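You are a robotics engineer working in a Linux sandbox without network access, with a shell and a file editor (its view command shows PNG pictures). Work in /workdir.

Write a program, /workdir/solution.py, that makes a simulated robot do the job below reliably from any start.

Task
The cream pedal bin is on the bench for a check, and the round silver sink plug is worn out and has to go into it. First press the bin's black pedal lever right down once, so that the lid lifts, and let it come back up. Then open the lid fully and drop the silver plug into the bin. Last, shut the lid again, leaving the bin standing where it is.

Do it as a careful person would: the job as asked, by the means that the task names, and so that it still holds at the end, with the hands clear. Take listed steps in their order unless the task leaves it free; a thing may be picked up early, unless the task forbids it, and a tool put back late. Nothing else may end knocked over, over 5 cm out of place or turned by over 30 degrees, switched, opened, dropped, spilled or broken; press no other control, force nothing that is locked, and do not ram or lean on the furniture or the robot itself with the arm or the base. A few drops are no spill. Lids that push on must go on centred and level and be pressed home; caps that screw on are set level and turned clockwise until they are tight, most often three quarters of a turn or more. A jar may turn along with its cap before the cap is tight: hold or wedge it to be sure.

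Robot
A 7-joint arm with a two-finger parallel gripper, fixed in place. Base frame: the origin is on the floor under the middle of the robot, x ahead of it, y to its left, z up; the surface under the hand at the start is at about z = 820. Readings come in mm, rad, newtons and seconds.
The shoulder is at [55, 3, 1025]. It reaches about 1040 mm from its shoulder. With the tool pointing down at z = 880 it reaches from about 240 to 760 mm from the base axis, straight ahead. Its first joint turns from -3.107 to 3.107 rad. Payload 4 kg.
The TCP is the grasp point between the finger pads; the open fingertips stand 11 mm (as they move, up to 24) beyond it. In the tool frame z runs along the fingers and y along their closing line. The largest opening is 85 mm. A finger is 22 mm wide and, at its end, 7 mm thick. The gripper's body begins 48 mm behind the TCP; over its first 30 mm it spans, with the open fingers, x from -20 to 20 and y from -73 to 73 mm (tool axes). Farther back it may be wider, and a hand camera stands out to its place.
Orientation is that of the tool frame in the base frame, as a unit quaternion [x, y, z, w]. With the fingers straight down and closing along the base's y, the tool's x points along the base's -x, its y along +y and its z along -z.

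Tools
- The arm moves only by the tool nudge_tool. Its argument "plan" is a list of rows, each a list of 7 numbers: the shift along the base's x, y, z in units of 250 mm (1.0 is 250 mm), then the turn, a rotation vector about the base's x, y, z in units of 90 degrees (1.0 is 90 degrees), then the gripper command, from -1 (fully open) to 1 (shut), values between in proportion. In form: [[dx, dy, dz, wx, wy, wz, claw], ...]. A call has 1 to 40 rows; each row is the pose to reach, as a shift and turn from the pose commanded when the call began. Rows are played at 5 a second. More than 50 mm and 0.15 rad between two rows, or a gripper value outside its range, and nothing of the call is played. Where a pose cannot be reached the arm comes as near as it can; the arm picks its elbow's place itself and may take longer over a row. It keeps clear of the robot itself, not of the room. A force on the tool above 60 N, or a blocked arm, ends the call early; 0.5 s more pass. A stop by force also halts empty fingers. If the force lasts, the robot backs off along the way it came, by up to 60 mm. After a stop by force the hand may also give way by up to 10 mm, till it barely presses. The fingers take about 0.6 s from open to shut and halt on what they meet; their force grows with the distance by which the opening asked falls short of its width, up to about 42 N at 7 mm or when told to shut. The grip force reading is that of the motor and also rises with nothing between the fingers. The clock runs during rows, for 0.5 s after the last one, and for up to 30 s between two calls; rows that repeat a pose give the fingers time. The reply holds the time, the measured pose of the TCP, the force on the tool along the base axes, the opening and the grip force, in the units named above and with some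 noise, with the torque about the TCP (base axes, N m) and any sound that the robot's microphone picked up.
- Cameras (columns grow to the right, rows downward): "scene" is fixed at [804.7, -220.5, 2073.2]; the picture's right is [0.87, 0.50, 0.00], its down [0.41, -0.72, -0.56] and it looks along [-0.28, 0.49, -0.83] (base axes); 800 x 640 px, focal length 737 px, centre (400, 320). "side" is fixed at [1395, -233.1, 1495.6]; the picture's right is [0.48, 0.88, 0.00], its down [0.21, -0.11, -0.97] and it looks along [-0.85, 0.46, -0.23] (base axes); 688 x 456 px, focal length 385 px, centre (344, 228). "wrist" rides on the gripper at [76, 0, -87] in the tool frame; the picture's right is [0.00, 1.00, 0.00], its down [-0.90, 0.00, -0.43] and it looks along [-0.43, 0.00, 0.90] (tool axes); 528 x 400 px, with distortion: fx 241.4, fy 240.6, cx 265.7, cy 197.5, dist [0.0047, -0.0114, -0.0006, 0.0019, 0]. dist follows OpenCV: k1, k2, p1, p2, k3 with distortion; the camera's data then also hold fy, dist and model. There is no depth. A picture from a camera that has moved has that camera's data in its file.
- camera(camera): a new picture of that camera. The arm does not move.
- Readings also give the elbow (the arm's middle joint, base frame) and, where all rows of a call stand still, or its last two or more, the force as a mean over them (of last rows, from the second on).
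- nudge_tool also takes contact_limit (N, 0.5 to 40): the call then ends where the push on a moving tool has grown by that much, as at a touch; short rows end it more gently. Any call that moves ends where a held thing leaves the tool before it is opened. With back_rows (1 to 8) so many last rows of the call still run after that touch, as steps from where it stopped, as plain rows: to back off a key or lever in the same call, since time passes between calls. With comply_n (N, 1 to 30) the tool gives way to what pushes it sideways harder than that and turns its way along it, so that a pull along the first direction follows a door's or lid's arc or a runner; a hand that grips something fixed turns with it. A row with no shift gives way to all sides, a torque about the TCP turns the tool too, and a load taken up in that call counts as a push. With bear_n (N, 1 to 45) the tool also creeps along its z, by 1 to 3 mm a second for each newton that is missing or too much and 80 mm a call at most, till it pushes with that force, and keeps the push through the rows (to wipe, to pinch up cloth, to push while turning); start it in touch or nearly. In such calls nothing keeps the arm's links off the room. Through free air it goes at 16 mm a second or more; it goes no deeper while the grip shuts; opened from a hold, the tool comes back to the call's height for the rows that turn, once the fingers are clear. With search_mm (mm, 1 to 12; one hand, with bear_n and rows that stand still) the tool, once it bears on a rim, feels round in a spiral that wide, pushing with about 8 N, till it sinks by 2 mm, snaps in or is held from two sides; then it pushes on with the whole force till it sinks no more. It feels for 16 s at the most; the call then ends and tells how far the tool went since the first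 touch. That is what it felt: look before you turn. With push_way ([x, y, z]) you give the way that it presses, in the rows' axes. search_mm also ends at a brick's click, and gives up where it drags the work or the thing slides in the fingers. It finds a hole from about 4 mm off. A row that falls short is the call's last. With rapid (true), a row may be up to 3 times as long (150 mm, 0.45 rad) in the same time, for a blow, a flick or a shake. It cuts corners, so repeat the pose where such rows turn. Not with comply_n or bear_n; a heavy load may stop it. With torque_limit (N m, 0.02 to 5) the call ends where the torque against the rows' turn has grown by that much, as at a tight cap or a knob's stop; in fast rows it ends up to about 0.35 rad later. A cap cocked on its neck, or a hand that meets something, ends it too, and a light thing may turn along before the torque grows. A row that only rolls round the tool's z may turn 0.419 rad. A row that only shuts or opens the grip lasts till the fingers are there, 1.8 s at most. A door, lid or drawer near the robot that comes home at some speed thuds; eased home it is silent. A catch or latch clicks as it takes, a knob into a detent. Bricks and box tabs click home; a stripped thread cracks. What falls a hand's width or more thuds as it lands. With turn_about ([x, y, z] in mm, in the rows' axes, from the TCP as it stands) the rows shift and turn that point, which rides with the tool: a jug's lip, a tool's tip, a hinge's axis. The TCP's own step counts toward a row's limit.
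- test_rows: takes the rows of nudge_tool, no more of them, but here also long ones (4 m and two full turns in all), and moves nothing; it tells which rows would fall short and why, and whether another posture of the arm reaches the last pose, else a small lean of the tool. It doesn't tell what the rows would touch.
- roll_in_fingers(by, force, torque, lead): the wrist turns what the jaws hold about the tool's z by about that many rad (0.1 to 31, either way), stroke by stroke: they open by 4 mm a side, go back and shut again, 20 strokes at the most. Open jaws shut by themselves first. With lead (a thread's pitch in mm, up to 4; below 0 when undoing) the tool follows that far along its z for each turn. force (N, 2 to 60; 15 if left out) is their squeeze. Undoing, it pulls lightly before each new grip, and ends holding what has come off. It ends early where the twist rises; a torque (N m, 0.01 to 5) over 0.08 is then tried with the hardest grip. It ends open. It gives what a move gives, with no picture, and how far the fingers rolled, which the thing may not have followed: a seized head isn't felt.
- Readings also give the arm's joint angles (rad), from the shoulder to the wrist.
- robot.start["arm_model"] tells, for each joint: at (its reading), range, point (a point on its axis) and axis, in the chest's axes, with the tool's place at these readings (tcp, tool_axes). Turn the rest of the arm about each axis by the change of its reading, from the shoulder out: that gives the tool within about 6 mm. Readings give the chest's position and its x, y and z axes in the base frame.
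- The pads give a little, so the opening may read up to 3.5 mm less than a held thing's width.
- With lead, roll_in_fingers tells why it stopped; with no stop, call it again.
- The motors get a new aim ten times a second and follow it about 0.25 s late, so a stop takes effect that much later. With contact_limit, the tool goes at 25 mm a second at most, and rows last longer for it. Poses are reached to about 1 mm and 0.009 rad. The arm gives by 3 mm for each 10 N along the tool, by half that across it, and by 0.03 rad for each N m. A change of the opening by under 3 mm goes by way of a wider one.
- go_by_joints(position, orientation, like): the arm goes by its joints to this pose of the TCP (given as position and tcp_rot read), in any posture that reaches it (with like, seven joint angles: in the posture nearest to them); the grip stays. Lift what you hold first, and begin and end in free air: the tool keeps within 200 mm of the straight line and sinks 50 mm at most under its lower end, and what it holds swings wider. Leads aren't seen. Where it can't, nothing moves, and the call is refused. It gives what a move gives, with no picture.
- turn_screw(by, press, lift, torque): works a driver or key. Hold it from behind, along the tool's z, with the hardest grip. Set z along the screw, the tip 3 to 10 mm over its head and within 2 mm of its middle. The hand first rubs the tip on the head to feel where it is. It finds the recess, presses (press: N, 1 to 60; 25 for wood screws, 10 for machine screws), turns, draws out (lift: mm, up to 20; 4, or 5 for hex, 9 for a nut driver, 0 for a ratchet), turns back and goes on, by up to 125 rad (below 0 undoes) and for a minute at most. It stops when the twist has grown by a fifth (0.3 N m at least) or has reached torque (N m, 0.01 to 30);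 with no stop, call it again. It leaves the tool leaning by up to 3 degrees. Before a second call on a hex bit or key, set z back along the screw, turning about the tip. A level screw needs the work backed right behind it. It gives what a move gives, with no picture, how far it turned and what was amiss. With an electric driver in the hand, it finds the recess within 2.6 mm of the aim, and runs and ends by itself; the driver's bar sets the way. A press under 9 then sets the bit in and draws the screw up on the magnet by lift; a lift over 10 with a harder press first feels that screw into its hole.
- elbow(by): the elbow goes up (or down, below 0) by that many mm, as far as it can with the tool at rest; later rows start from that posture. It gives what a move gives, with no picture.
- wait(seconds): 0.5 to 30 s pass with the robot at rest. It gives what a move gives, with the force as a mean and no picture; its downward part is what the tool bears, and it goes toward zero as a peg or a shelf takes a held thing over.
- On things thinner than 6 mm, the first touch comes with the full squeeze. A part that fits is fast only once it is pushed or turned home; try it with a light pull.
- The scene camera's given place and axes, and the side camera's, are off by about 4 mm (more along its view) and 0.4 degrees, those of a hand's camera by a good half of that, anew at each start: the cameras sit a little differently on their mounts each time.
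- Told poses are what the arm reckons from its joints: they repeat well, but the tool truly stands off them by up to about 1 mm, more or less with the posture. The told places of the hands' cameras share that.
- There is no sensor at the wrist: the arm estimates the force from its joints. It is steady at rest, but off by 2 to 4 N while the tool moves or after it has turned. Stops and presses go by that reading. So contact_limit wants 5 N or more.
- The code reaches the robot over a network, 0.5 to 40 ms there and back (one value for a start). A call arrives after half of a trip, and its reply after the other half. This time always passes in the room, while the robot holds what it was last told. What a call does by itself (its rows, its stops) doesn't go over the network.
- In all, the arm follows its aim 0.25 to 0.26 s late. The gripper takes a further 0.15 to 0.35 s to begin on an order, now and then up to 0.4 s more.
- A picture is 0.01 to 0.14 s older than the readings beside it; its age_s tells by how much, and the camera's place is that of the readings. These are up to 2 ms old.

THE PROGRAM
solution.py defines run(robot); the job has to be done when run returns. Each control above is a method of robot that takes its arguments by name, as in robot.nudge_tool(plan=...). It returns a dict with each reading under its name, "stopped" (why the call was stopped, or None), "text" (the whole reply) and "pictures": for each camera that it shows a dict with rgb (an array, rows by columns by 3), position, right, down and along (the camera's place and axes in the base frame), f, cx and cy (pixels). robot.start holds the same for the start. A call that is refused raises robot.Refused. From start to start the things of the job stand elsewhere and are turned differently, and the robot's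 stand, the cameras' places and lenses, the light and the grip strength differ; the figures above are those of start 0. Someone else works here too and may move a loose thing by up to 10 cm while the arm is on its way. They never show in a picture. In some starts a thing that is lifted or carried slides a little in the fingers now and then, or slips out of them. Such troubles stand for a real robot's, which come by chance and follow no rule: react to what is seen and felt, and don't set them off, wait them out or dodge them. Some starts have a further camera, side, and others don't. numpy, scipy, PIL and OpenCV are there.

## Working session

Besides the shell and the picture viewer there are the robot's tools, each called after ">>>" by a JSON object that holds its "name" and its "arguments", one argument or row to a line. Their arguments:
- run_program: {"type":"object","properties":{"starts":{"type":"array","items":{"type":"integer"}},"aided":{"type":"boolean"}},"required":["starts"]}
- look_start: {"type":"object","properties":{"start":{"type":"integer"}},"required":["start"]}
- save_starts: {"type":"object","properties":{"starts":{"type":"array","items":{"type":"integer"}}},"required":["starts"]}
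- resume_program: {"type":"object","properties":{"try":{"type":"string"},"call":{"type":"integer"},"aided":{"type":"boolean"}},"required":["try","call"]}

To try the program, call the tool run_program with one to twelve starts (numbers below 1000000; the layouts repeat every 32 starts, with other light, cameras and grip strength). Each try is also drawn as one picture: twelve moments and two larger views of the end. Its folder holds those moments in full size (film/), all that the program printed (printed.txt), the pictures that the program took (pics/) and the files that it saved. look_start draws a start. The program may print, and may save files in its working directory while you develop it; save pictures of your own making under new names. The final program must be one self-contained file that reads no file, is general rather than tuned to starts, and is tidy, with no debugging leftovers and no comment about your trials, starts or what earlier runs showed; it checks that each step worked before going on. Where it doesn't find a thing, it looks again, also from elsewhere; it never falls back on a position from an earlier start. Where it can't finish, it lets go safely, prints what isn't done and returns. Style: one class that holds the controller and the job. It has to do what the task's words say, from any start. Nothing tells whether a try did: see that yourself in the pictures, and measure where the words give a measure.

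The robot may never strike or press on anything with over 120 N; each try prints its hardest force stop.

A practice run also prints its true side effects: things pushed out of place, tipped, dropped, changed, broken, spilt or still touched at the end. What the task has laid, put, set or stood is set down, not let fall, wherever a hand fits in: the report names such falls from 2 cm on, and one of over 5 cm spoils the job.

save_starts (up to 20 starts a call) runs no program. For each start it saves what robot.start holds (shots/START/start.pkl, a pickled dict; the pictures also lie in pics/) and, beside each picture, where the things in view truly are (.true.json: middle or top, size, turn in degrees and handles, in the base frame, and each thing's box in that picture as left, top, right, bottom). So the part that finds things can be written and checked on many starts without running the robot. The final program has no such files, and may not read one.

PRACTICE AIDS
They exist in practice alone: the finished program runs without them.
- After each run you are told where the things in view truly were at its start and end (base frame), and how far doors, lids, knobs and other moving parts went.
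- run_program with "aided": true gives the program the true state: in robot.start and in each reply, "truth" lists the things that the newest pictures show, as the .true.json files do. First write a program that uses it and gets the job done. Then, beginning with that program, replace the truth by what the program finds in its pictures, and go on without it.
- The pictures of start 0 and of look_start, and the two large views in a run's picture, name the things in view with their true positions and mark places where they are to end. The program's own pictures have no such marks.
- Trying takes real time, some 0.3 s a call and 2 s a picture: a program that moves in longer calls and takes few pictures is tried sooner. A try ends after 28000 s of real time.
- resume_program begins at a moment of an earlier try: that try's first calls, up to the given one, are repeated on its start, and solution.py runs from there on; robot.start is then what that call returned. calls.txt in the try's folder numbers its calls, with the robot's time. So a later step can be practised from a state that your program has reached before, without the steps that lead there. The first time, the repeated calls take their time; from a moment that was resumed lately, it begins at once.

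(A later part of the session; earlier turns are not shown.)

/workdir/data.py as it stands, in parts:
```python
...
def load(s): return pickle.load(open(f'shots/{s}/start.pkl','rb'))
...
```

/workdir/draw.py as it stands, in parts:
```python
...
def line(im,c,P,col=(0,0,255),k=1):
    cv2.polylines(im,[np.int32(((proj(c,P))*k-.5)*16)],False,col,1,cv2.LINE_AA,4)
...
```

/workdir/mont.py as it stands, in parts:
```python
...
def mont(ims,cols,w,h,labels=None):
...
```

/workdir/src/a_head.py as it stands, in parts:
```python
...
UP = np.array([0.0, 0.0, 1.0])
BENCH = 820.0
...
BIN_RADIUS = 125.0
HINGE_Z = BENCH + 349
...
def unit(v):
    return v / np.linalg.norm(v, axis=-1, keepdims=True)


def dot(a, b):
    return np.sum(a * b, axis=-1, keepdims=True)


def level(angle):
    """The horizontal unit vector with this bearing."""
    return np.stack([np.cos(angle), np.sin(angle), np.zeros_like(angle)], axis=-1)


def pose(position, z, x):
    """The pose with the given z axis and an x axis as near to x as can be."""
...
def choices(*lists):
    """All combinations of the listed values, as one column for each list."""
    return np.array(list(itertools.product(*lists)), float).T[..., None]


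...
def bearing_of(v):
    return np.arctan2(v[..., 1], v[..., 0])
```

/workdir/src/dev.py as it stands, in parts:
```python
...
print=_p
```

```bash
cd /workdir && cat ed.py data.py mont.py draw.py off.py; ls runs shots v | head -150; nproc; free -g
```

```text
import re
def sub(path,old,new,n=1):
    s=open(path).read();assert s.count(old)>=1,old;assert n==0 or s.count(old)==n,(s.count(old),old);open(path,'w').write(s.replace(old,new))
def method(path,name,text):
    s=open(path).read();m=re.search(r'(    @staticmethod\n)?    def %s\('%name,s);assert m,name
    e=re.search(r'\n(    (def |@|# ---)|\ndef |\Z)',s[m.end():]);j=m.end()+e.start()+1
    open(path,'w').write(s[:m.start()]+(text.strip('\n')+'\n\n' if text else '')+s[j:])
import pickle,json,glob,numpy as np
def starts(): return sorted(int(x.split('/')[1]) for x in glob.glob('shots/*'))
def load(s): return pickle.load(open(f'shots/{s}/start.pkl','rb'))
def truth(s):
    T={}
    for f in glob.glob(f'shots/{s}/pics/*.true.json'):
        for x in json.load(open(f))['things']: T[x['name']]=x
    l=T['pedal bin lid'];p=T['pedal']
    f=np.array(l['handles'][0])-l['pivot']+np.array(p['handles'][0])-p['pivot'];f[2]=0;f/=np.linalg.norm(f)
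    return np.array(T['pedal bin']['centre'][:2]),np.arctan2(f[1],f[0]),np.array(T['plug']['centre'][:2]) if 'plug' in T else None
import pickle,sys,cv2,numpy as np
def mont(ims,cols,w,h,labels=None):
    rows=(len(ims)+cols-1)//cols
    M=np.zeros((rows*h,cols*w,3),np.uint8)
    for i,im in enumerate(ims):
        s=min(w/im.shape[1],h/im.shape[0])
        im=cv2.resize(im,None,fx=s,fy=s,interpolation=cv2.INTER_AREA if s<1 else cv2.INTER_CUBIC)[:h,:w].copy()
        if labels: cv2.putText(im,str(labels[i]),(4,18),0,0.6,(0,255,255),2)
        M[i//cols*h:i//cols*h+im.shape[0],i%cols*w:i%cols*w+im.shape[1]]=im
    return M
if __name__=='__main__':
    cam=sys.argv[1]; ss=eval(sys.argv[2])
    ims=[pickle.load(open(f'shots/{s}/start.pkl','rb'))['pictures'][cam]['rgb'][...,::-1] for s in ss]
    cv2.imwrite(sys.argv[3],mont(ims,4,500,400,list(ss)))
import cv2,numpy as np
from data import *
from mont import mont
from base import *
def proj(c,P):
    d=np.asarray(P,float)-c['position'];z=d@c['along'];return np.stack([c['cx']+c['f']*(d@c['right'])/z,c['cy']+c.get('fy',c['f'])*(d@c['down'])/z],-1)
def line(im,c,P,col=(0,0,255),k=1):
    cv2.polylines(im,[np.int32(((proj(c,P))*k-.5)*16)],False,col,1,cv2.LINE_AA,4)
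if __name__=='__main__':
  ims=[]
  for s,cam in[(16,'scene'),(8,'scene'),(0,'side'),(2,'scene'),(14,'scene'),(6,'side')]:
    d=load(s);c=d['pictures'][cam];im=c['rgb'][...,::-1].copy()
    a=Arm(d);p,R,P,X=a.fk(d['joint angles'])
    line(im,c,np.vstack([P,p]));line(im,c,[[-100,100,896],[-100,100,1700]],(0,255,0))
    for z in(1500,1600,1700): line(im,c,[[-150,100,z],[-50,100,z],[-100,100,z],[-100,50,z],[-100,150,z]],(0,255,0))
    line(im,c,[[130,-100,896],[130,100,896],[-130,100,896],[-130,-100,896],[130,-100,896]],(255,255,0))
    ims.append(im)
  cv2.imwrite('v/a.png',mont(ims,3,667,534))
import sys,time,types,numpy as np
from data import *
import solution as S
np.set_printoptions(suppress=True,precision=2,linewidth=200)
for s in starts():
    j=S.PedalBinJob(types.SimpleNamespace(start=load(s)));c,a,p=truth(s);j.bin=np.r_[c,a];t=time.time();o=[]
    for f,l in((j.pedal_paths,0),(j.opening_paths,S.OPENING),(lambda:j.grasp_paths(p),S.LID_STOP),(j.closing_paths,S.CLOSING)):
        P,C=f();r=j.rank(P,C,l)
        o.append('%4d n%4d c%.2f t%.2f room %.2f gap %.0f'%(r[0][0],len(j.totals),C[r[0][0]],j.totals[0],j.joint_room(r[0][1]).min(),j.clearance(r[0][1],l,False).min()) if r else 'NONE')
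    print(s,' | '.join(o),'%.1fs'%(time.time()-t))
runs:
002_start6
003_start6
004_start6
005_start19
006_start6
007_start0
007_start11
007_start2
007_start4
008_start2
009_start0
009_start1
009_start13
009_start17
009_start2
009_start3
009_start5
009_start7
009_start9

shots:
0
1
10
11
12
13
14
15
16
17
18
19
2
3
4
5
6
7
8
9

v:
a.png
bins.png
m1.png
m2.png
m3.png
m4.png
plugs.png
2
               total        used        free      shared  buff/cache   available
Mem:               3           0           3           0           0           3
Swap:              0           0           0
```

```bash
cd /workdir && python mont.py scene "range(12)" v/a.png && python -c "
from data import *
d=load(0);print(d.keys())
for k,c in d['pictures'].items(): print(k,{a:(b if a!='rgb' else b.shape) for a,b in c.items()})
print(open('shots/0/pics/000_scene.true.json').read()[:2500])
"; ls runs/009_start0 shots/0/pics
```

```text
dict_keys(['stopped', 'text', 'time', 'position', 'tcp_rot', 'ft_force', 'moment', 'width', 'finger_force', 'joint angles', 'elbow', 'chest position', 'chest axes', 'pictures', 'arm_model'])
scene {'position': array([ 804.7, -220.5, 2073.2]), 'right': array([0.868 , 0.4966, 0.    ]), 'down': array([ 0.4108, -0.718 , -0.5618]), 'along': array([-0.279 ,  0.4877, -0.8272]), 'f': 736.6, 'cx': 400.0, 'cy': 320.0, 'age_s': 0.094, 'rgb': (640, 800, 3)}
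wrist {'position': array([ 294.8,  -46.5, 1216.7]), 'right': array([-1.1e-03,  1.0e+00, -4.0e-04]), 'down': array([0.902 , 0.0013, 0.4318]), 'along': array([ 4.318e-01,  1.000e-04, -9.020e-01]), 'f': 241.4, 'cx': 265.7, 'cy': 197.5, 'fy': 240.6, 'dist': array([ 0.0047, -0.0114, -0.0006,  0.0019,  0.    ]), 'model': 'radial', 'age_s': 0.104, 'rgb': (400, 528, 3)}
side {'position': array([1395. , -233.1, 1495.6]), 'right': array([0.4776, 0.8786, 0.    ]), 'down': array([ 0.2054, -0.1117, -0.9723]), 'along': array([-0.8542,  0.4644, -0.2338]), 'f': 384.9, 'cx': 344.0, 'cy': 228.0, 'age_s': 0.086, 'rgb': (456, 688, 3)}
{"time_s": 0.0, "things": [{"name": "pedal", "centre": [663.0, 73.0, 859.0], "handles": [[662.0, 70.0, 864.0]], "moves": "turns", "axis": [0.99, -0.12, 0.0], "pivot": [693.0, 316.0, 856.0], "now": -0.0, "shut_open": [0.0, 6.0], "box": [386, 549, 446, 605]}, {"name": "pedal bin lid", "centre": [681.0, 221.0, 1183.0], "handles": [[664.0, 86.0, 1171.0]], "moves": "turns", "axis": [-0.99, 0.12, 0.0], "pivot": [696.0, 346.0, 1169.0], "now": -0.0, "shut_open": [0.0, 94.0], "box": [393, 343, 579, 519]}, {"name": "plug", "centre": [502.0, 639.0, 833.0], "size": [68.0, 68.0, 27.0], "yaw": -146.0, "tilt": 0, "foot_top_z": [820.0, 847.0], "handles": [[502.0, 639.0, 842.0]], "box": [464, 289, 497, 316]}, {"name": "pedal bin", "centre": [681.0, 222.0, 992.0], "size": [250.0, 250.0, 345.0], "yaw": -7.0, "tilt": 0, "foot_top_z": [820.0, 1165.0], "box": [395, 345, 560, 585]}, {"name": "weed killer sachet", "centre": [655.0, -109.0, 823.0], "size": [96.0, 79.0, 6.0], "yaw": 13.0, "tilt": 0, "foot_top_z": [820.0, 826.0]}, {"name": "sponge", "centre": [650.0, -234.0, 836.0], "corners": [[620.0, -279.0, 849.0], [680.0, -279.0, 823.0], [680.0, -189.0, 823.0], [620.0, -189.0, 823.0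]], "top_z": 852.0}]}
runs/009_start0:
calls.txt
film
film.png
log.txt
p01_wrist_bin.pkl
p02_scene_lid.pkl
p03_scene_lid.pkl
p04_wrist_bin.pkl
p05_wrist_lid.pkl
p06_scene_lid.pkl
p07_scene_plug.pkl
p08_wrist_plug.pkl
p09_wrist_plug.pkl
p10_scene_plug.pkl
p11_wrist_plug.pkl
p12_wrist_plug.pkl
p13_wrist_held.pkl
p14_wrist_inside.pkl
p15_wrist_bin.pkl
p16_wrist_lid.pkl
p17_scene_lid.pkl
pics
printed.txt
solution.py

shots/0/pics:
000_scene.json
000_scene.png
000_scene.true.json
000_side.json
000_side.png
000_side.true.json
000_wrist.json
000_wrist.png
000_wrist.true.json
```

View /workdir/v/a.png

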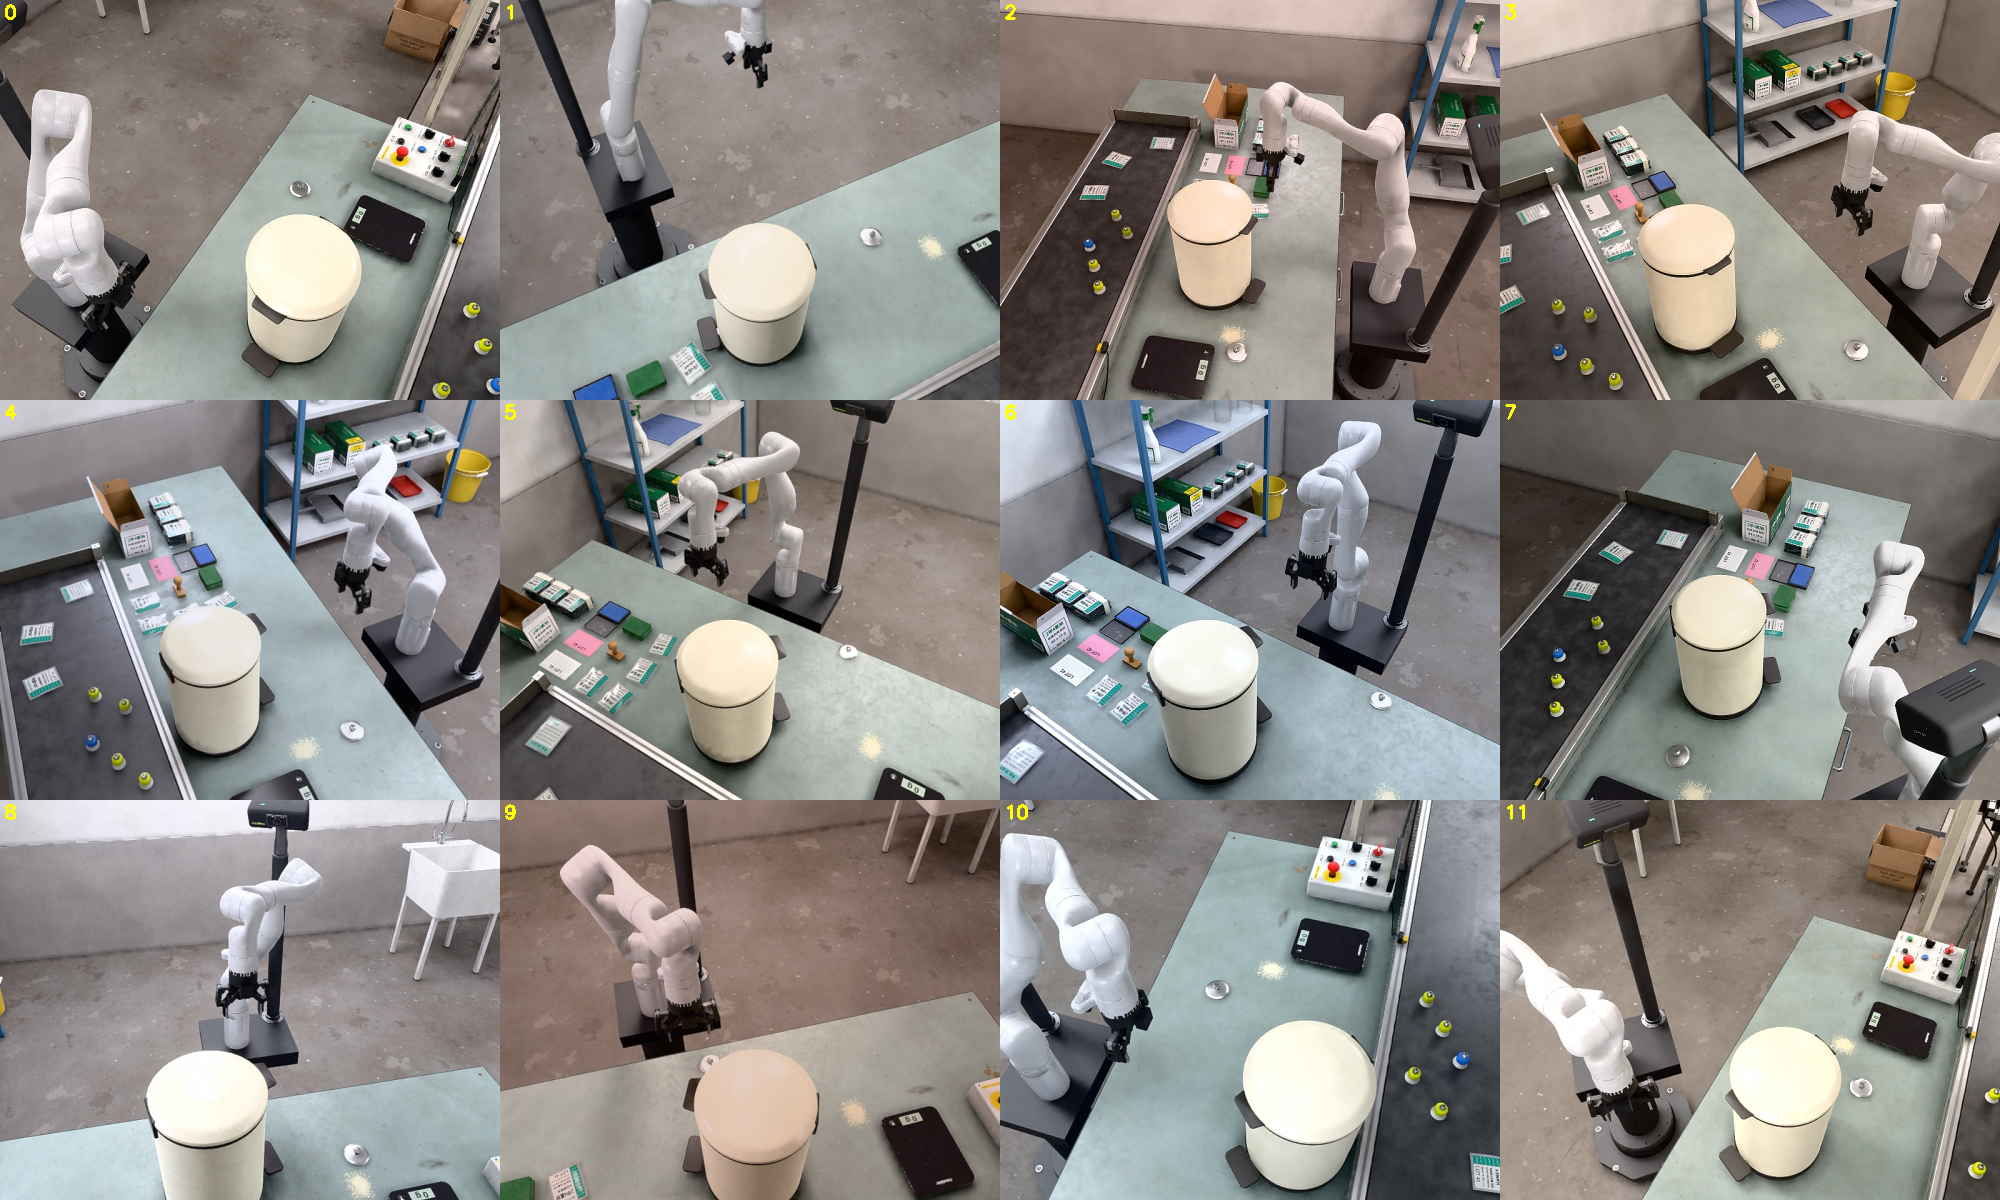

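View /workdir/v/bins.png

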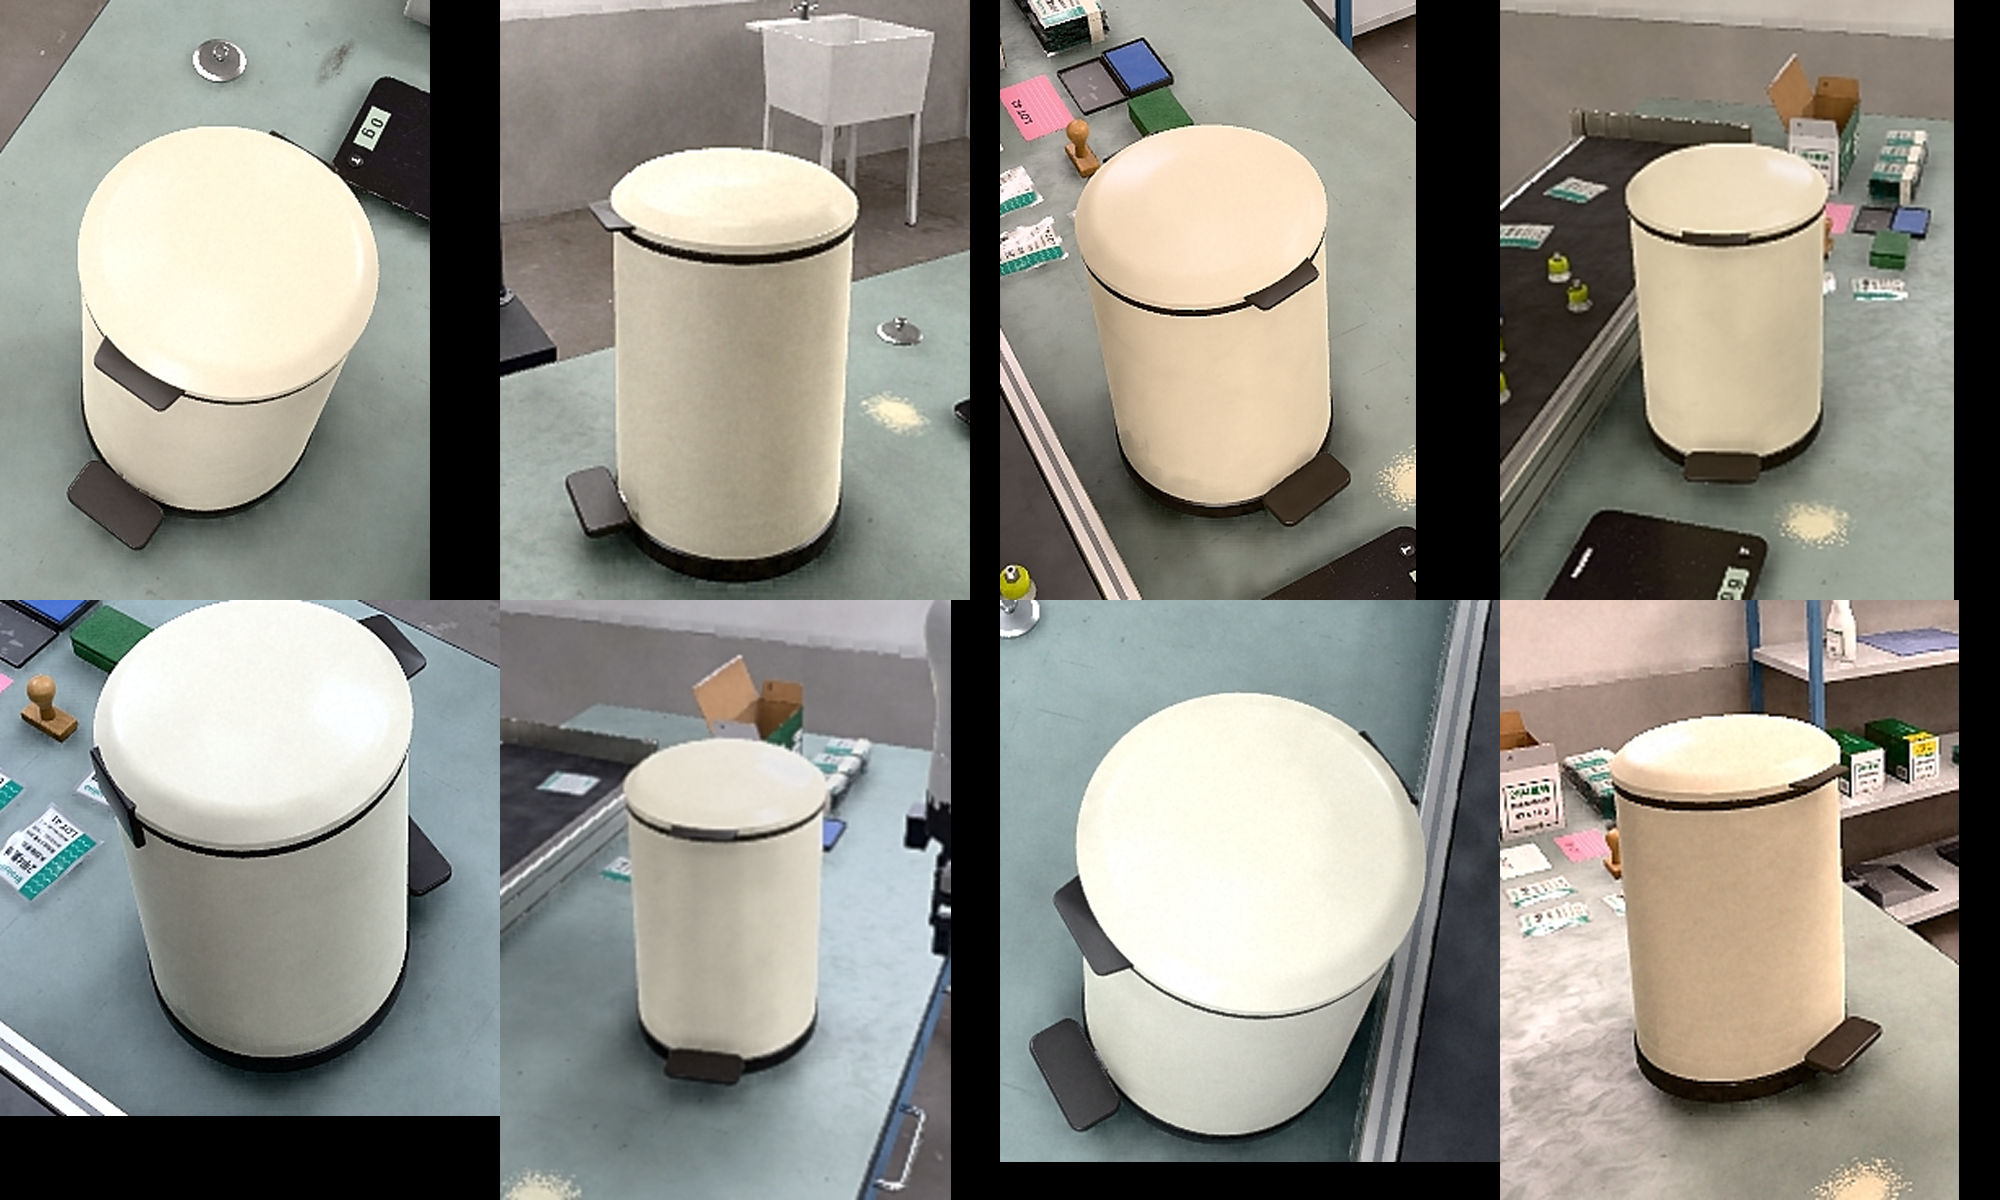

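View /workdir/v/plugs.png

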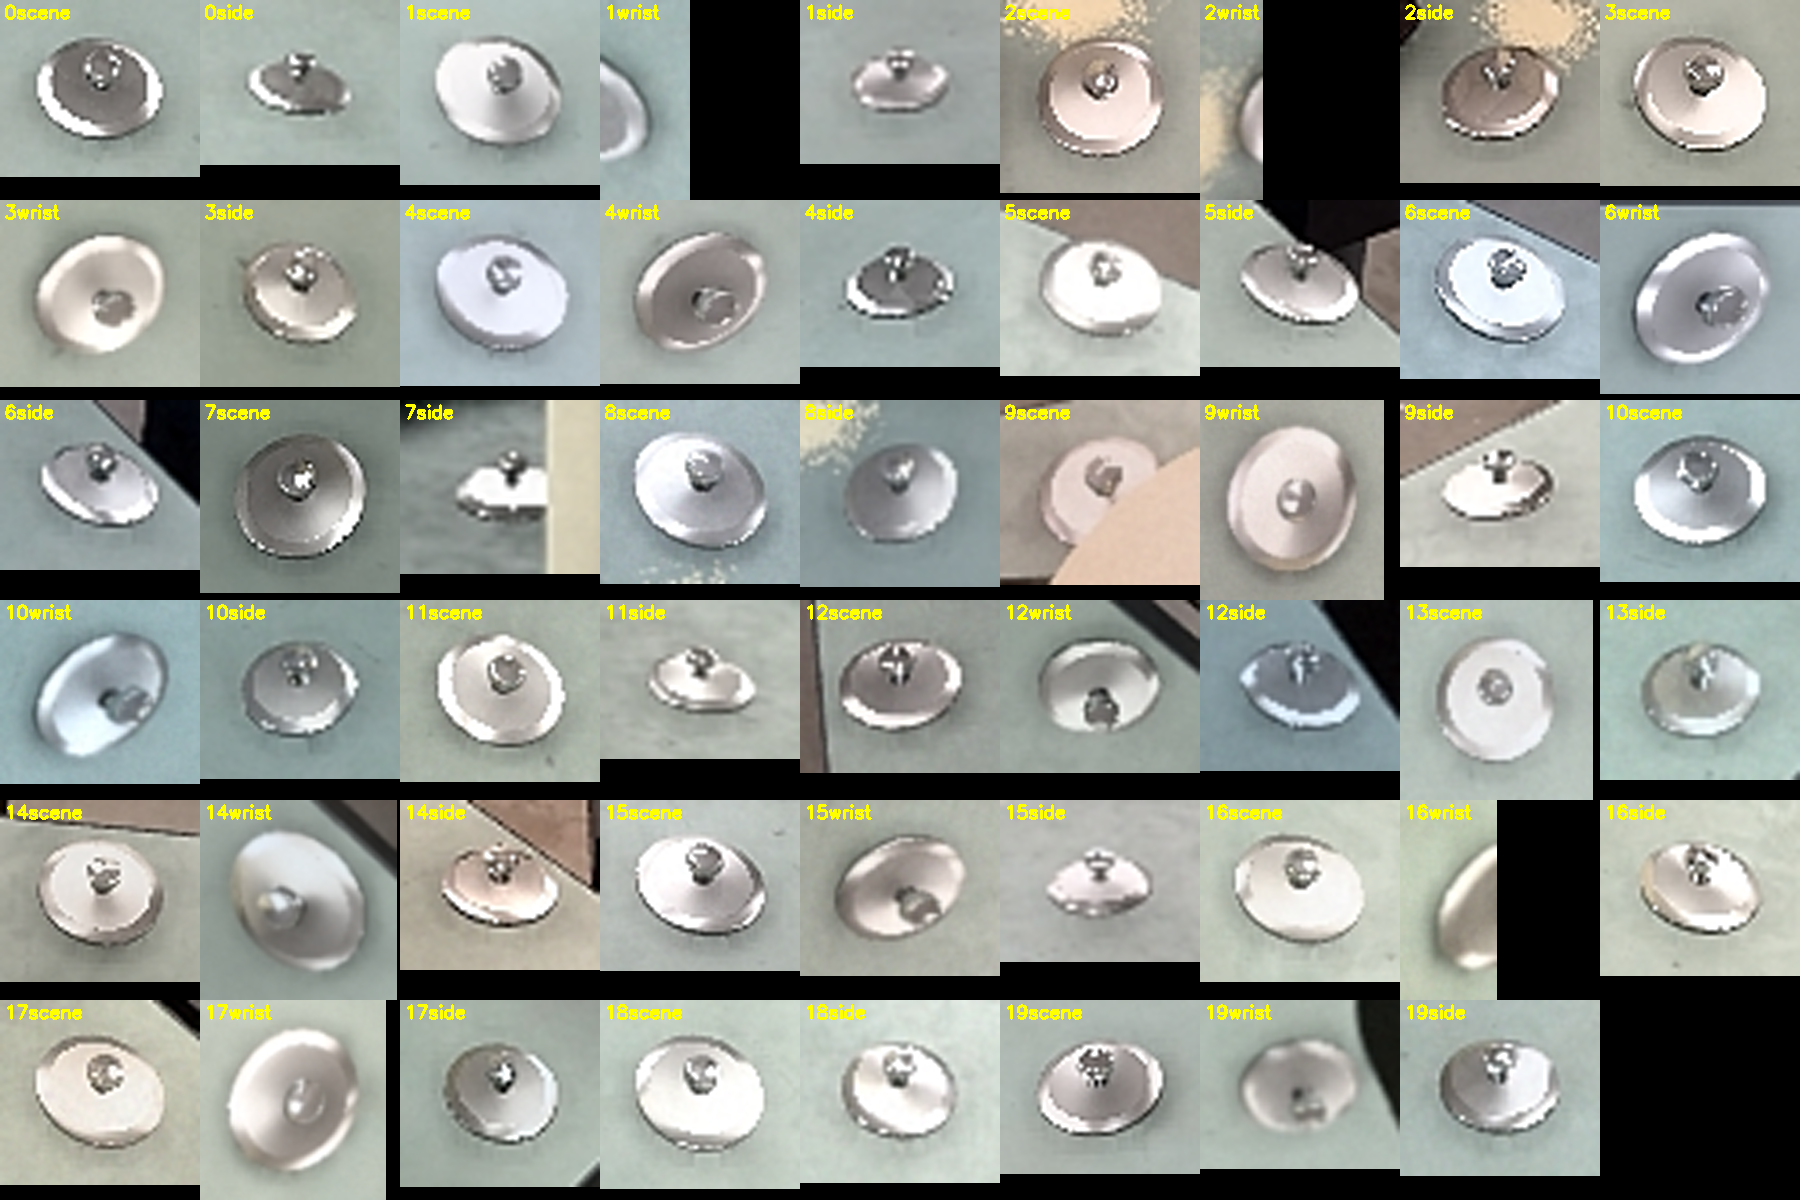

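```bash
cd /workdir && cat > vis.py <<'EOF'
import itertools, cv2, numpy as np, pickle, glob
from scipy import ndimage
from scipy.spatial import ConvexHull
exec(open('src/a_head.py').read())

def turned(*profile, count=64):
    ring = level(np.linspace(0, 2 * np.pi, count, endpoint=False))
    return np.vstack([radius * ring + z * UP for radius, z in profile])

def plate(xs, half_width, zs, corner):
    ring = corner * level(np.linspace(0, 2 * np.pi, 12, endpoint=False))
    inner = choices([xs[0] + corner, xs[1] - corner], [corner - half_width, half_width - corner], zs)
    return (inner.T + ring[:, None]).reshape(-1, 3)

def bin_frames(states):
    foot = states[..., :3] + BENCH * UP
    front, lid = level(states[..., 3]), states[..., 4:]
    hinge = foot + (HINGE_Z - BENCH) * UP - BIN_RADIUS * front
    return (pose(foot, UP, level(0.0)), pose(foot, UP, front),
            pose(hinge, UP * np.cos(lid) - front * np.sin(lid), front * np.cos(lid) + UP * np.sin(lid)))

D = dict(rb=125, hb=28, r=121, rt=124, t0=335, t1=347, p0=126, p1=174, pw=42, pz0=36, pz1=44, pc=10,
         rl=125, l0=-1, l1=6, ra=112, la=19, rc=70, lc=27, ld=30, b1=272, bw=37, bz0=1, bz1=5, bc=6,
         h0=-132, hw=35, hz0=325, hz1=353)
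def make_bin(d=D):
    g = type('g', (), d)
    parts = [(turned((g.rb, 0), (g.rb, g.hb)), 0, -1), (turned((g.r, g.hb), (g.r, g.t0)), 0, 1),
             (turned((g.rt, g.t0), (g.rt, g.t1)), 0, -1),
             (plate((g.p0, g.p1), g.pw, (g.pz0, g.pz1), g.pc), 1, -1),
             (plate((g.h0, -116), g.hw, (g.hz0, g.hz1), 2), 1, -1),
             (turned((g.rl, g.l0), (g.rl, g.l1), (g.ra, g.la), (g.rc, g.lc), (1, g.ld)) + [125, 0, 0], 2, 1),
             (plate((238, g.b1), g.bw, (g.bz0, g.bz1), g.bc), 2, -1)]
    return bin_frames, [(ConvexHull(c), f, t) for c, f, t in parts]

def make_view(picture):
    matrix = np.array([[picture["f"], 0, picture["cx"] - 0.5],
                       [0, picture.get("fy", picture["f"]), picture["cy"] - 0.5], [0, 0, 1]])
    rgb = np.ascontiguousarray(picture["rgb"])
    free = np.full(rgb.shape[:2], np.inf, np.float32)
    if "dist" in picture:
        rgb = cv2.undistort(rgb, matrix, np.array(picture["dist"]))
    axes = np.array([picture[k] for k in ("right", "down", "along")])
    eye = np.array(picture["position"], float)
    free[:4] = free[-4:] = free[:, :4] = free[:, -4:] = 0
    return dict(rgb=rgb, log=np.log(rgb.astype(np.float32) + 20), eye=eye, free=free, f=picture["f"], edges={},
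                lens=matrix @ np.column_stack([axes, -axes @ eye]))

def edge_field(view, blur, signed):
    if (blur, signed) not in view["edges"]:
        mix = [[2, 0, -1]] if signed else [[1/3, 1/3, 1/3], [2, -2, 0]]
        layers = [cv2.GaussianBlur(view["log"] @ np.float32(m), (0, 0), blur) for m in mix]
        slopes = np.array([cv2.Sobel(v, -1, 1, 0) + 1j * cv2.Sobel(v, -1, 0, 1) for v in layers]) * blur / 3
        power = (abs(slopes) ** 2).sum(axis=0)
        peak = ndimage.maximum_filter(power, int(4 * blur) + 1) + 0.08 ** 2
        view["edges"][blur, signed] = (slopes[0] * abs(slopes[0]) if signed else (slopes ** 2).sum(axis=0)) / peak
    return view["edges"][blur, signed]

def outline(view, model, state):
    frames_of, parts = model
    frames = frames_of(state)
    inverses = np.linalg.inv(frames)
    eye = np.append(view["eye"], 1)
    heights = [hull.equations @ inverses[frame] @ eye for hull, frame, _ in parts]
    out = []
    for (hull, frame, tone), height in zip(parts, heights):
        face, corner = np.nonzero((height > 0)[:, None] & (height <= 0)[hull.neighbors])
        if not len(face): continue
        a, b = (hull.points[hull.simplices[face, (corner + k) % 3]] for k in (1, 2))
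        counts = np.ceil(np.linalg.norm(b - a, axis=1) / 13).astype(int)
        pieces = np.repeat((b - a) / counts[:, None], counts, axis=0)
        local = np.repeat(a, counts, axis=0) + pieces * np.concatenate([np.arange(n) + 0.5 for n in counts])[:, None]
        normals = np.cross(pieces, unit(local - (inverses[frame] @ eye)[:3]))
        normals *= np.sign(dot(normals, local - hull.points.mean(axis=0)))
        lengths = np.linalg.norm(normals, axis=1)
        lines = normals @ frames[frame][:3, :3].T @ np.linalg.inv(view["lens"][:, :3])
        across = np.exp(1j * bearing_of(lines))
        local = np.column_stack([local, np.ones(len(local))])
        world = local @ frames[frame].T
        seen = np.ones(len(local), bool)
        for (other, k, _), start in zip(parts, heights):
            if other is not hull:
                end = world @ (other.equations @ inverses[k]).T
                cut = (start + 0.3) / (start - end)
                enters = np.where(end < start, cut, 0).max(axis=1)
                leaves = np.where(end > start, cut, 1).min(axis=1)
                seen &= enters > leaves
        out.append((frame, tone, local[seen], across[seen], lengths[seen]))
    return out

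def agreement(view, model, states, blur):
    frames = model[0](states)
    total = length = np.zeros(len(states))
    for frame, tone, local, across, lengths in outline(view, model, states.mean(axis=0)):
        if not len(local): continue
        u, v, depth = np.moveaxis(np.float32(view["lens"] @ frames[frame]) @ np.float32(local.T), 1, 0)
        u, v = u / np.maximum(depth, 1), v / np.maximum(depth, 1)
        field = edge_field(view, blur, tone != 0)
        found = cv2.remap(field[..., None].view(np.float32), u, v, cv2.INTER_LINEAR).view(np.complex64)[..., 0]
        seen = (depth > 30) & (depth < cv2.remap(view["free"], u, v, cv2.INTER_NEAREST))
        expected = np.complex64(-tone * across if tone else across ** 2)
        match = (found * expected.conj()).real
        if tone: match = np.maximum(match, 0) ** 5 / (abs(found) ** 4 + 1e-9)
        total = total + (match * seen) @ lengths
        length = length + seen @ lengths
    return total, length

def around(view, model, state, steps, counts):
    grid = choices(*[np.arange(-n, n + 1) for n in counts])[..., 0].T
    states = state + grid * steps
    distance = np.linalg.norm(view["eye"] - state[:3] - BENCH * UP)
    blur = max(1, round(0.6 * steps[0] * view["f"] / distance))
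    total, length = agreement(view, model, states, blur)
    evidence = total - 0.3 * length - 0.002 * length.mean() * states[:, 2] ** 2 -  1e-4 * length.mean() * (grid**2).sum(axis=1)
    best = np.argmax(evidence)
    return evidence[best], total[best] / (length[best] + 1), length[best], states[best]

def draw(view, model, state, k=1):
    im = cv2.resize(view['rgb'][..., ::-1], None, fx=k, fy=k, interpolation=cv2.INTER_CUBIC)
    fr = model[0](state)
    for frame, tone, local, across, lengths in outline(view, model, state):
        p = local @ (view['lens'] @ fr[frame]).T
        for (u, v, d), a in zip(p, across):
            if d > 30:
                c = (np.array([u / d, v / d]) + .5) * k - .5; t = np.array([-a.imag, a.real]) * 2
                if abs(c).max() < 1e4: cv2.line(im, tuple(np.int32((c - t) * 16)), tuple(np.int32((c + t) * 16)), {-1: (0, 0, 255), 1: (255, 0, 0), 0: (0, 0, 255)}[tone], 1, cv2.LINE_AA, 4)
    return im

def true_state(T):
    l=T['pedal bin lid'];p=T['pedal']
    f=np.array(l['handles'][0])-l['pivot'] if l['now']<5 else 0
    f=f+np.array(p['handles'][0])-p['pivot']
    return np.array([*T['pedal bin']['centre'][:2],0,np.arctan2(f[1],f[0]),np.radians(l['now'])])
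def run_pics(pattern):
    for f in sorted(glob.glob(pattern)):
        r=pickle.load(open(f,'rb'));T=dict(r['T']);T.update({x['name']:x for x in r.get('truth') or []})
        yield f,list(r['pictures'].values())[0],T,r
EOF
cat > t3.py <<'EOF'
from vis import *
from mont import mont
import time
np.set_printoptions(suppress=True,precision=2,linewidth=200)
M=make_bin();ims=[]
for f,p,T,r in list(run_pics('runs/009_start[01]/p*wrist_[bl]i[nd].pkl')):
    v=make_view(p);s0=s=true_state(T);t=time.time()
    for st in(3,1.2,0.5):
        e,q,l,s=around(v,M,s,np.array([1,1,1,1/150,1/200])*st,[2,2,2,2,0])
    print(f,round(e),round(q,2),round(l),(s-s0)*[1,1,1,57.3,57.3],round(time.time()-t,2))
    ims.append(draw(v,M,s,1.25))
cv2.imwrite('v/a.png',mont(ims[:9],3,660,500))
EOF
python t3.py
```

```text
runs/009_start0/p01_wrist_bin.pkl 32 0.33 978 [-4.8   0.   -0.5  -1.34  0.  ] 0.06
runs/009_start0/p04_wrist_bin.pkl 103 0.39 1169 [-0.7 -5.4  1.2  1.3  0. ] 0.09
runs/009_start0/p05_wrist_lid.pkl 85 0.4 866 [ 0.   -2.5   0.   -0.19  0.  ] 0.08
runs/009_start0/p15_wrist_bin.pkl 111 0.4 1113 [-1.2  -3.   -0.7  -0.27  0.  ] 0.06
runs/009_start0/p16_wrist_lid.pkl 92 0.38 1208 [-2.3  -4.7   1.2  -2.48  0.  ] 0.08
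runs/009_start1/p01_wrist_bin.pkl 90 0.41 992 [-3.   0.5  3.5  1.6  0. ] 0.05
runs/009_start1/p04_wrist_bin.pkl 102 0.42 1209 [-4.7   1.7   4.2   3.59  0.  ] 0.06
runs/009_start1/p05_wrist_lid.pkl 32 0.34 811 [-1.2   3.   -0.6  -1.15  0.  ] 0.04
runs/009_start1/p12_wrist_bin.pkl 123 0.41 1138 [-1.    8.9  -1.3  -1.22  0.  ] 0.04
runs/009_start1/p13_wrist_lid.pkl 91 0.38 1199 [-5.2   1.7   1.2  -0.73  0.  ] 0.07
```

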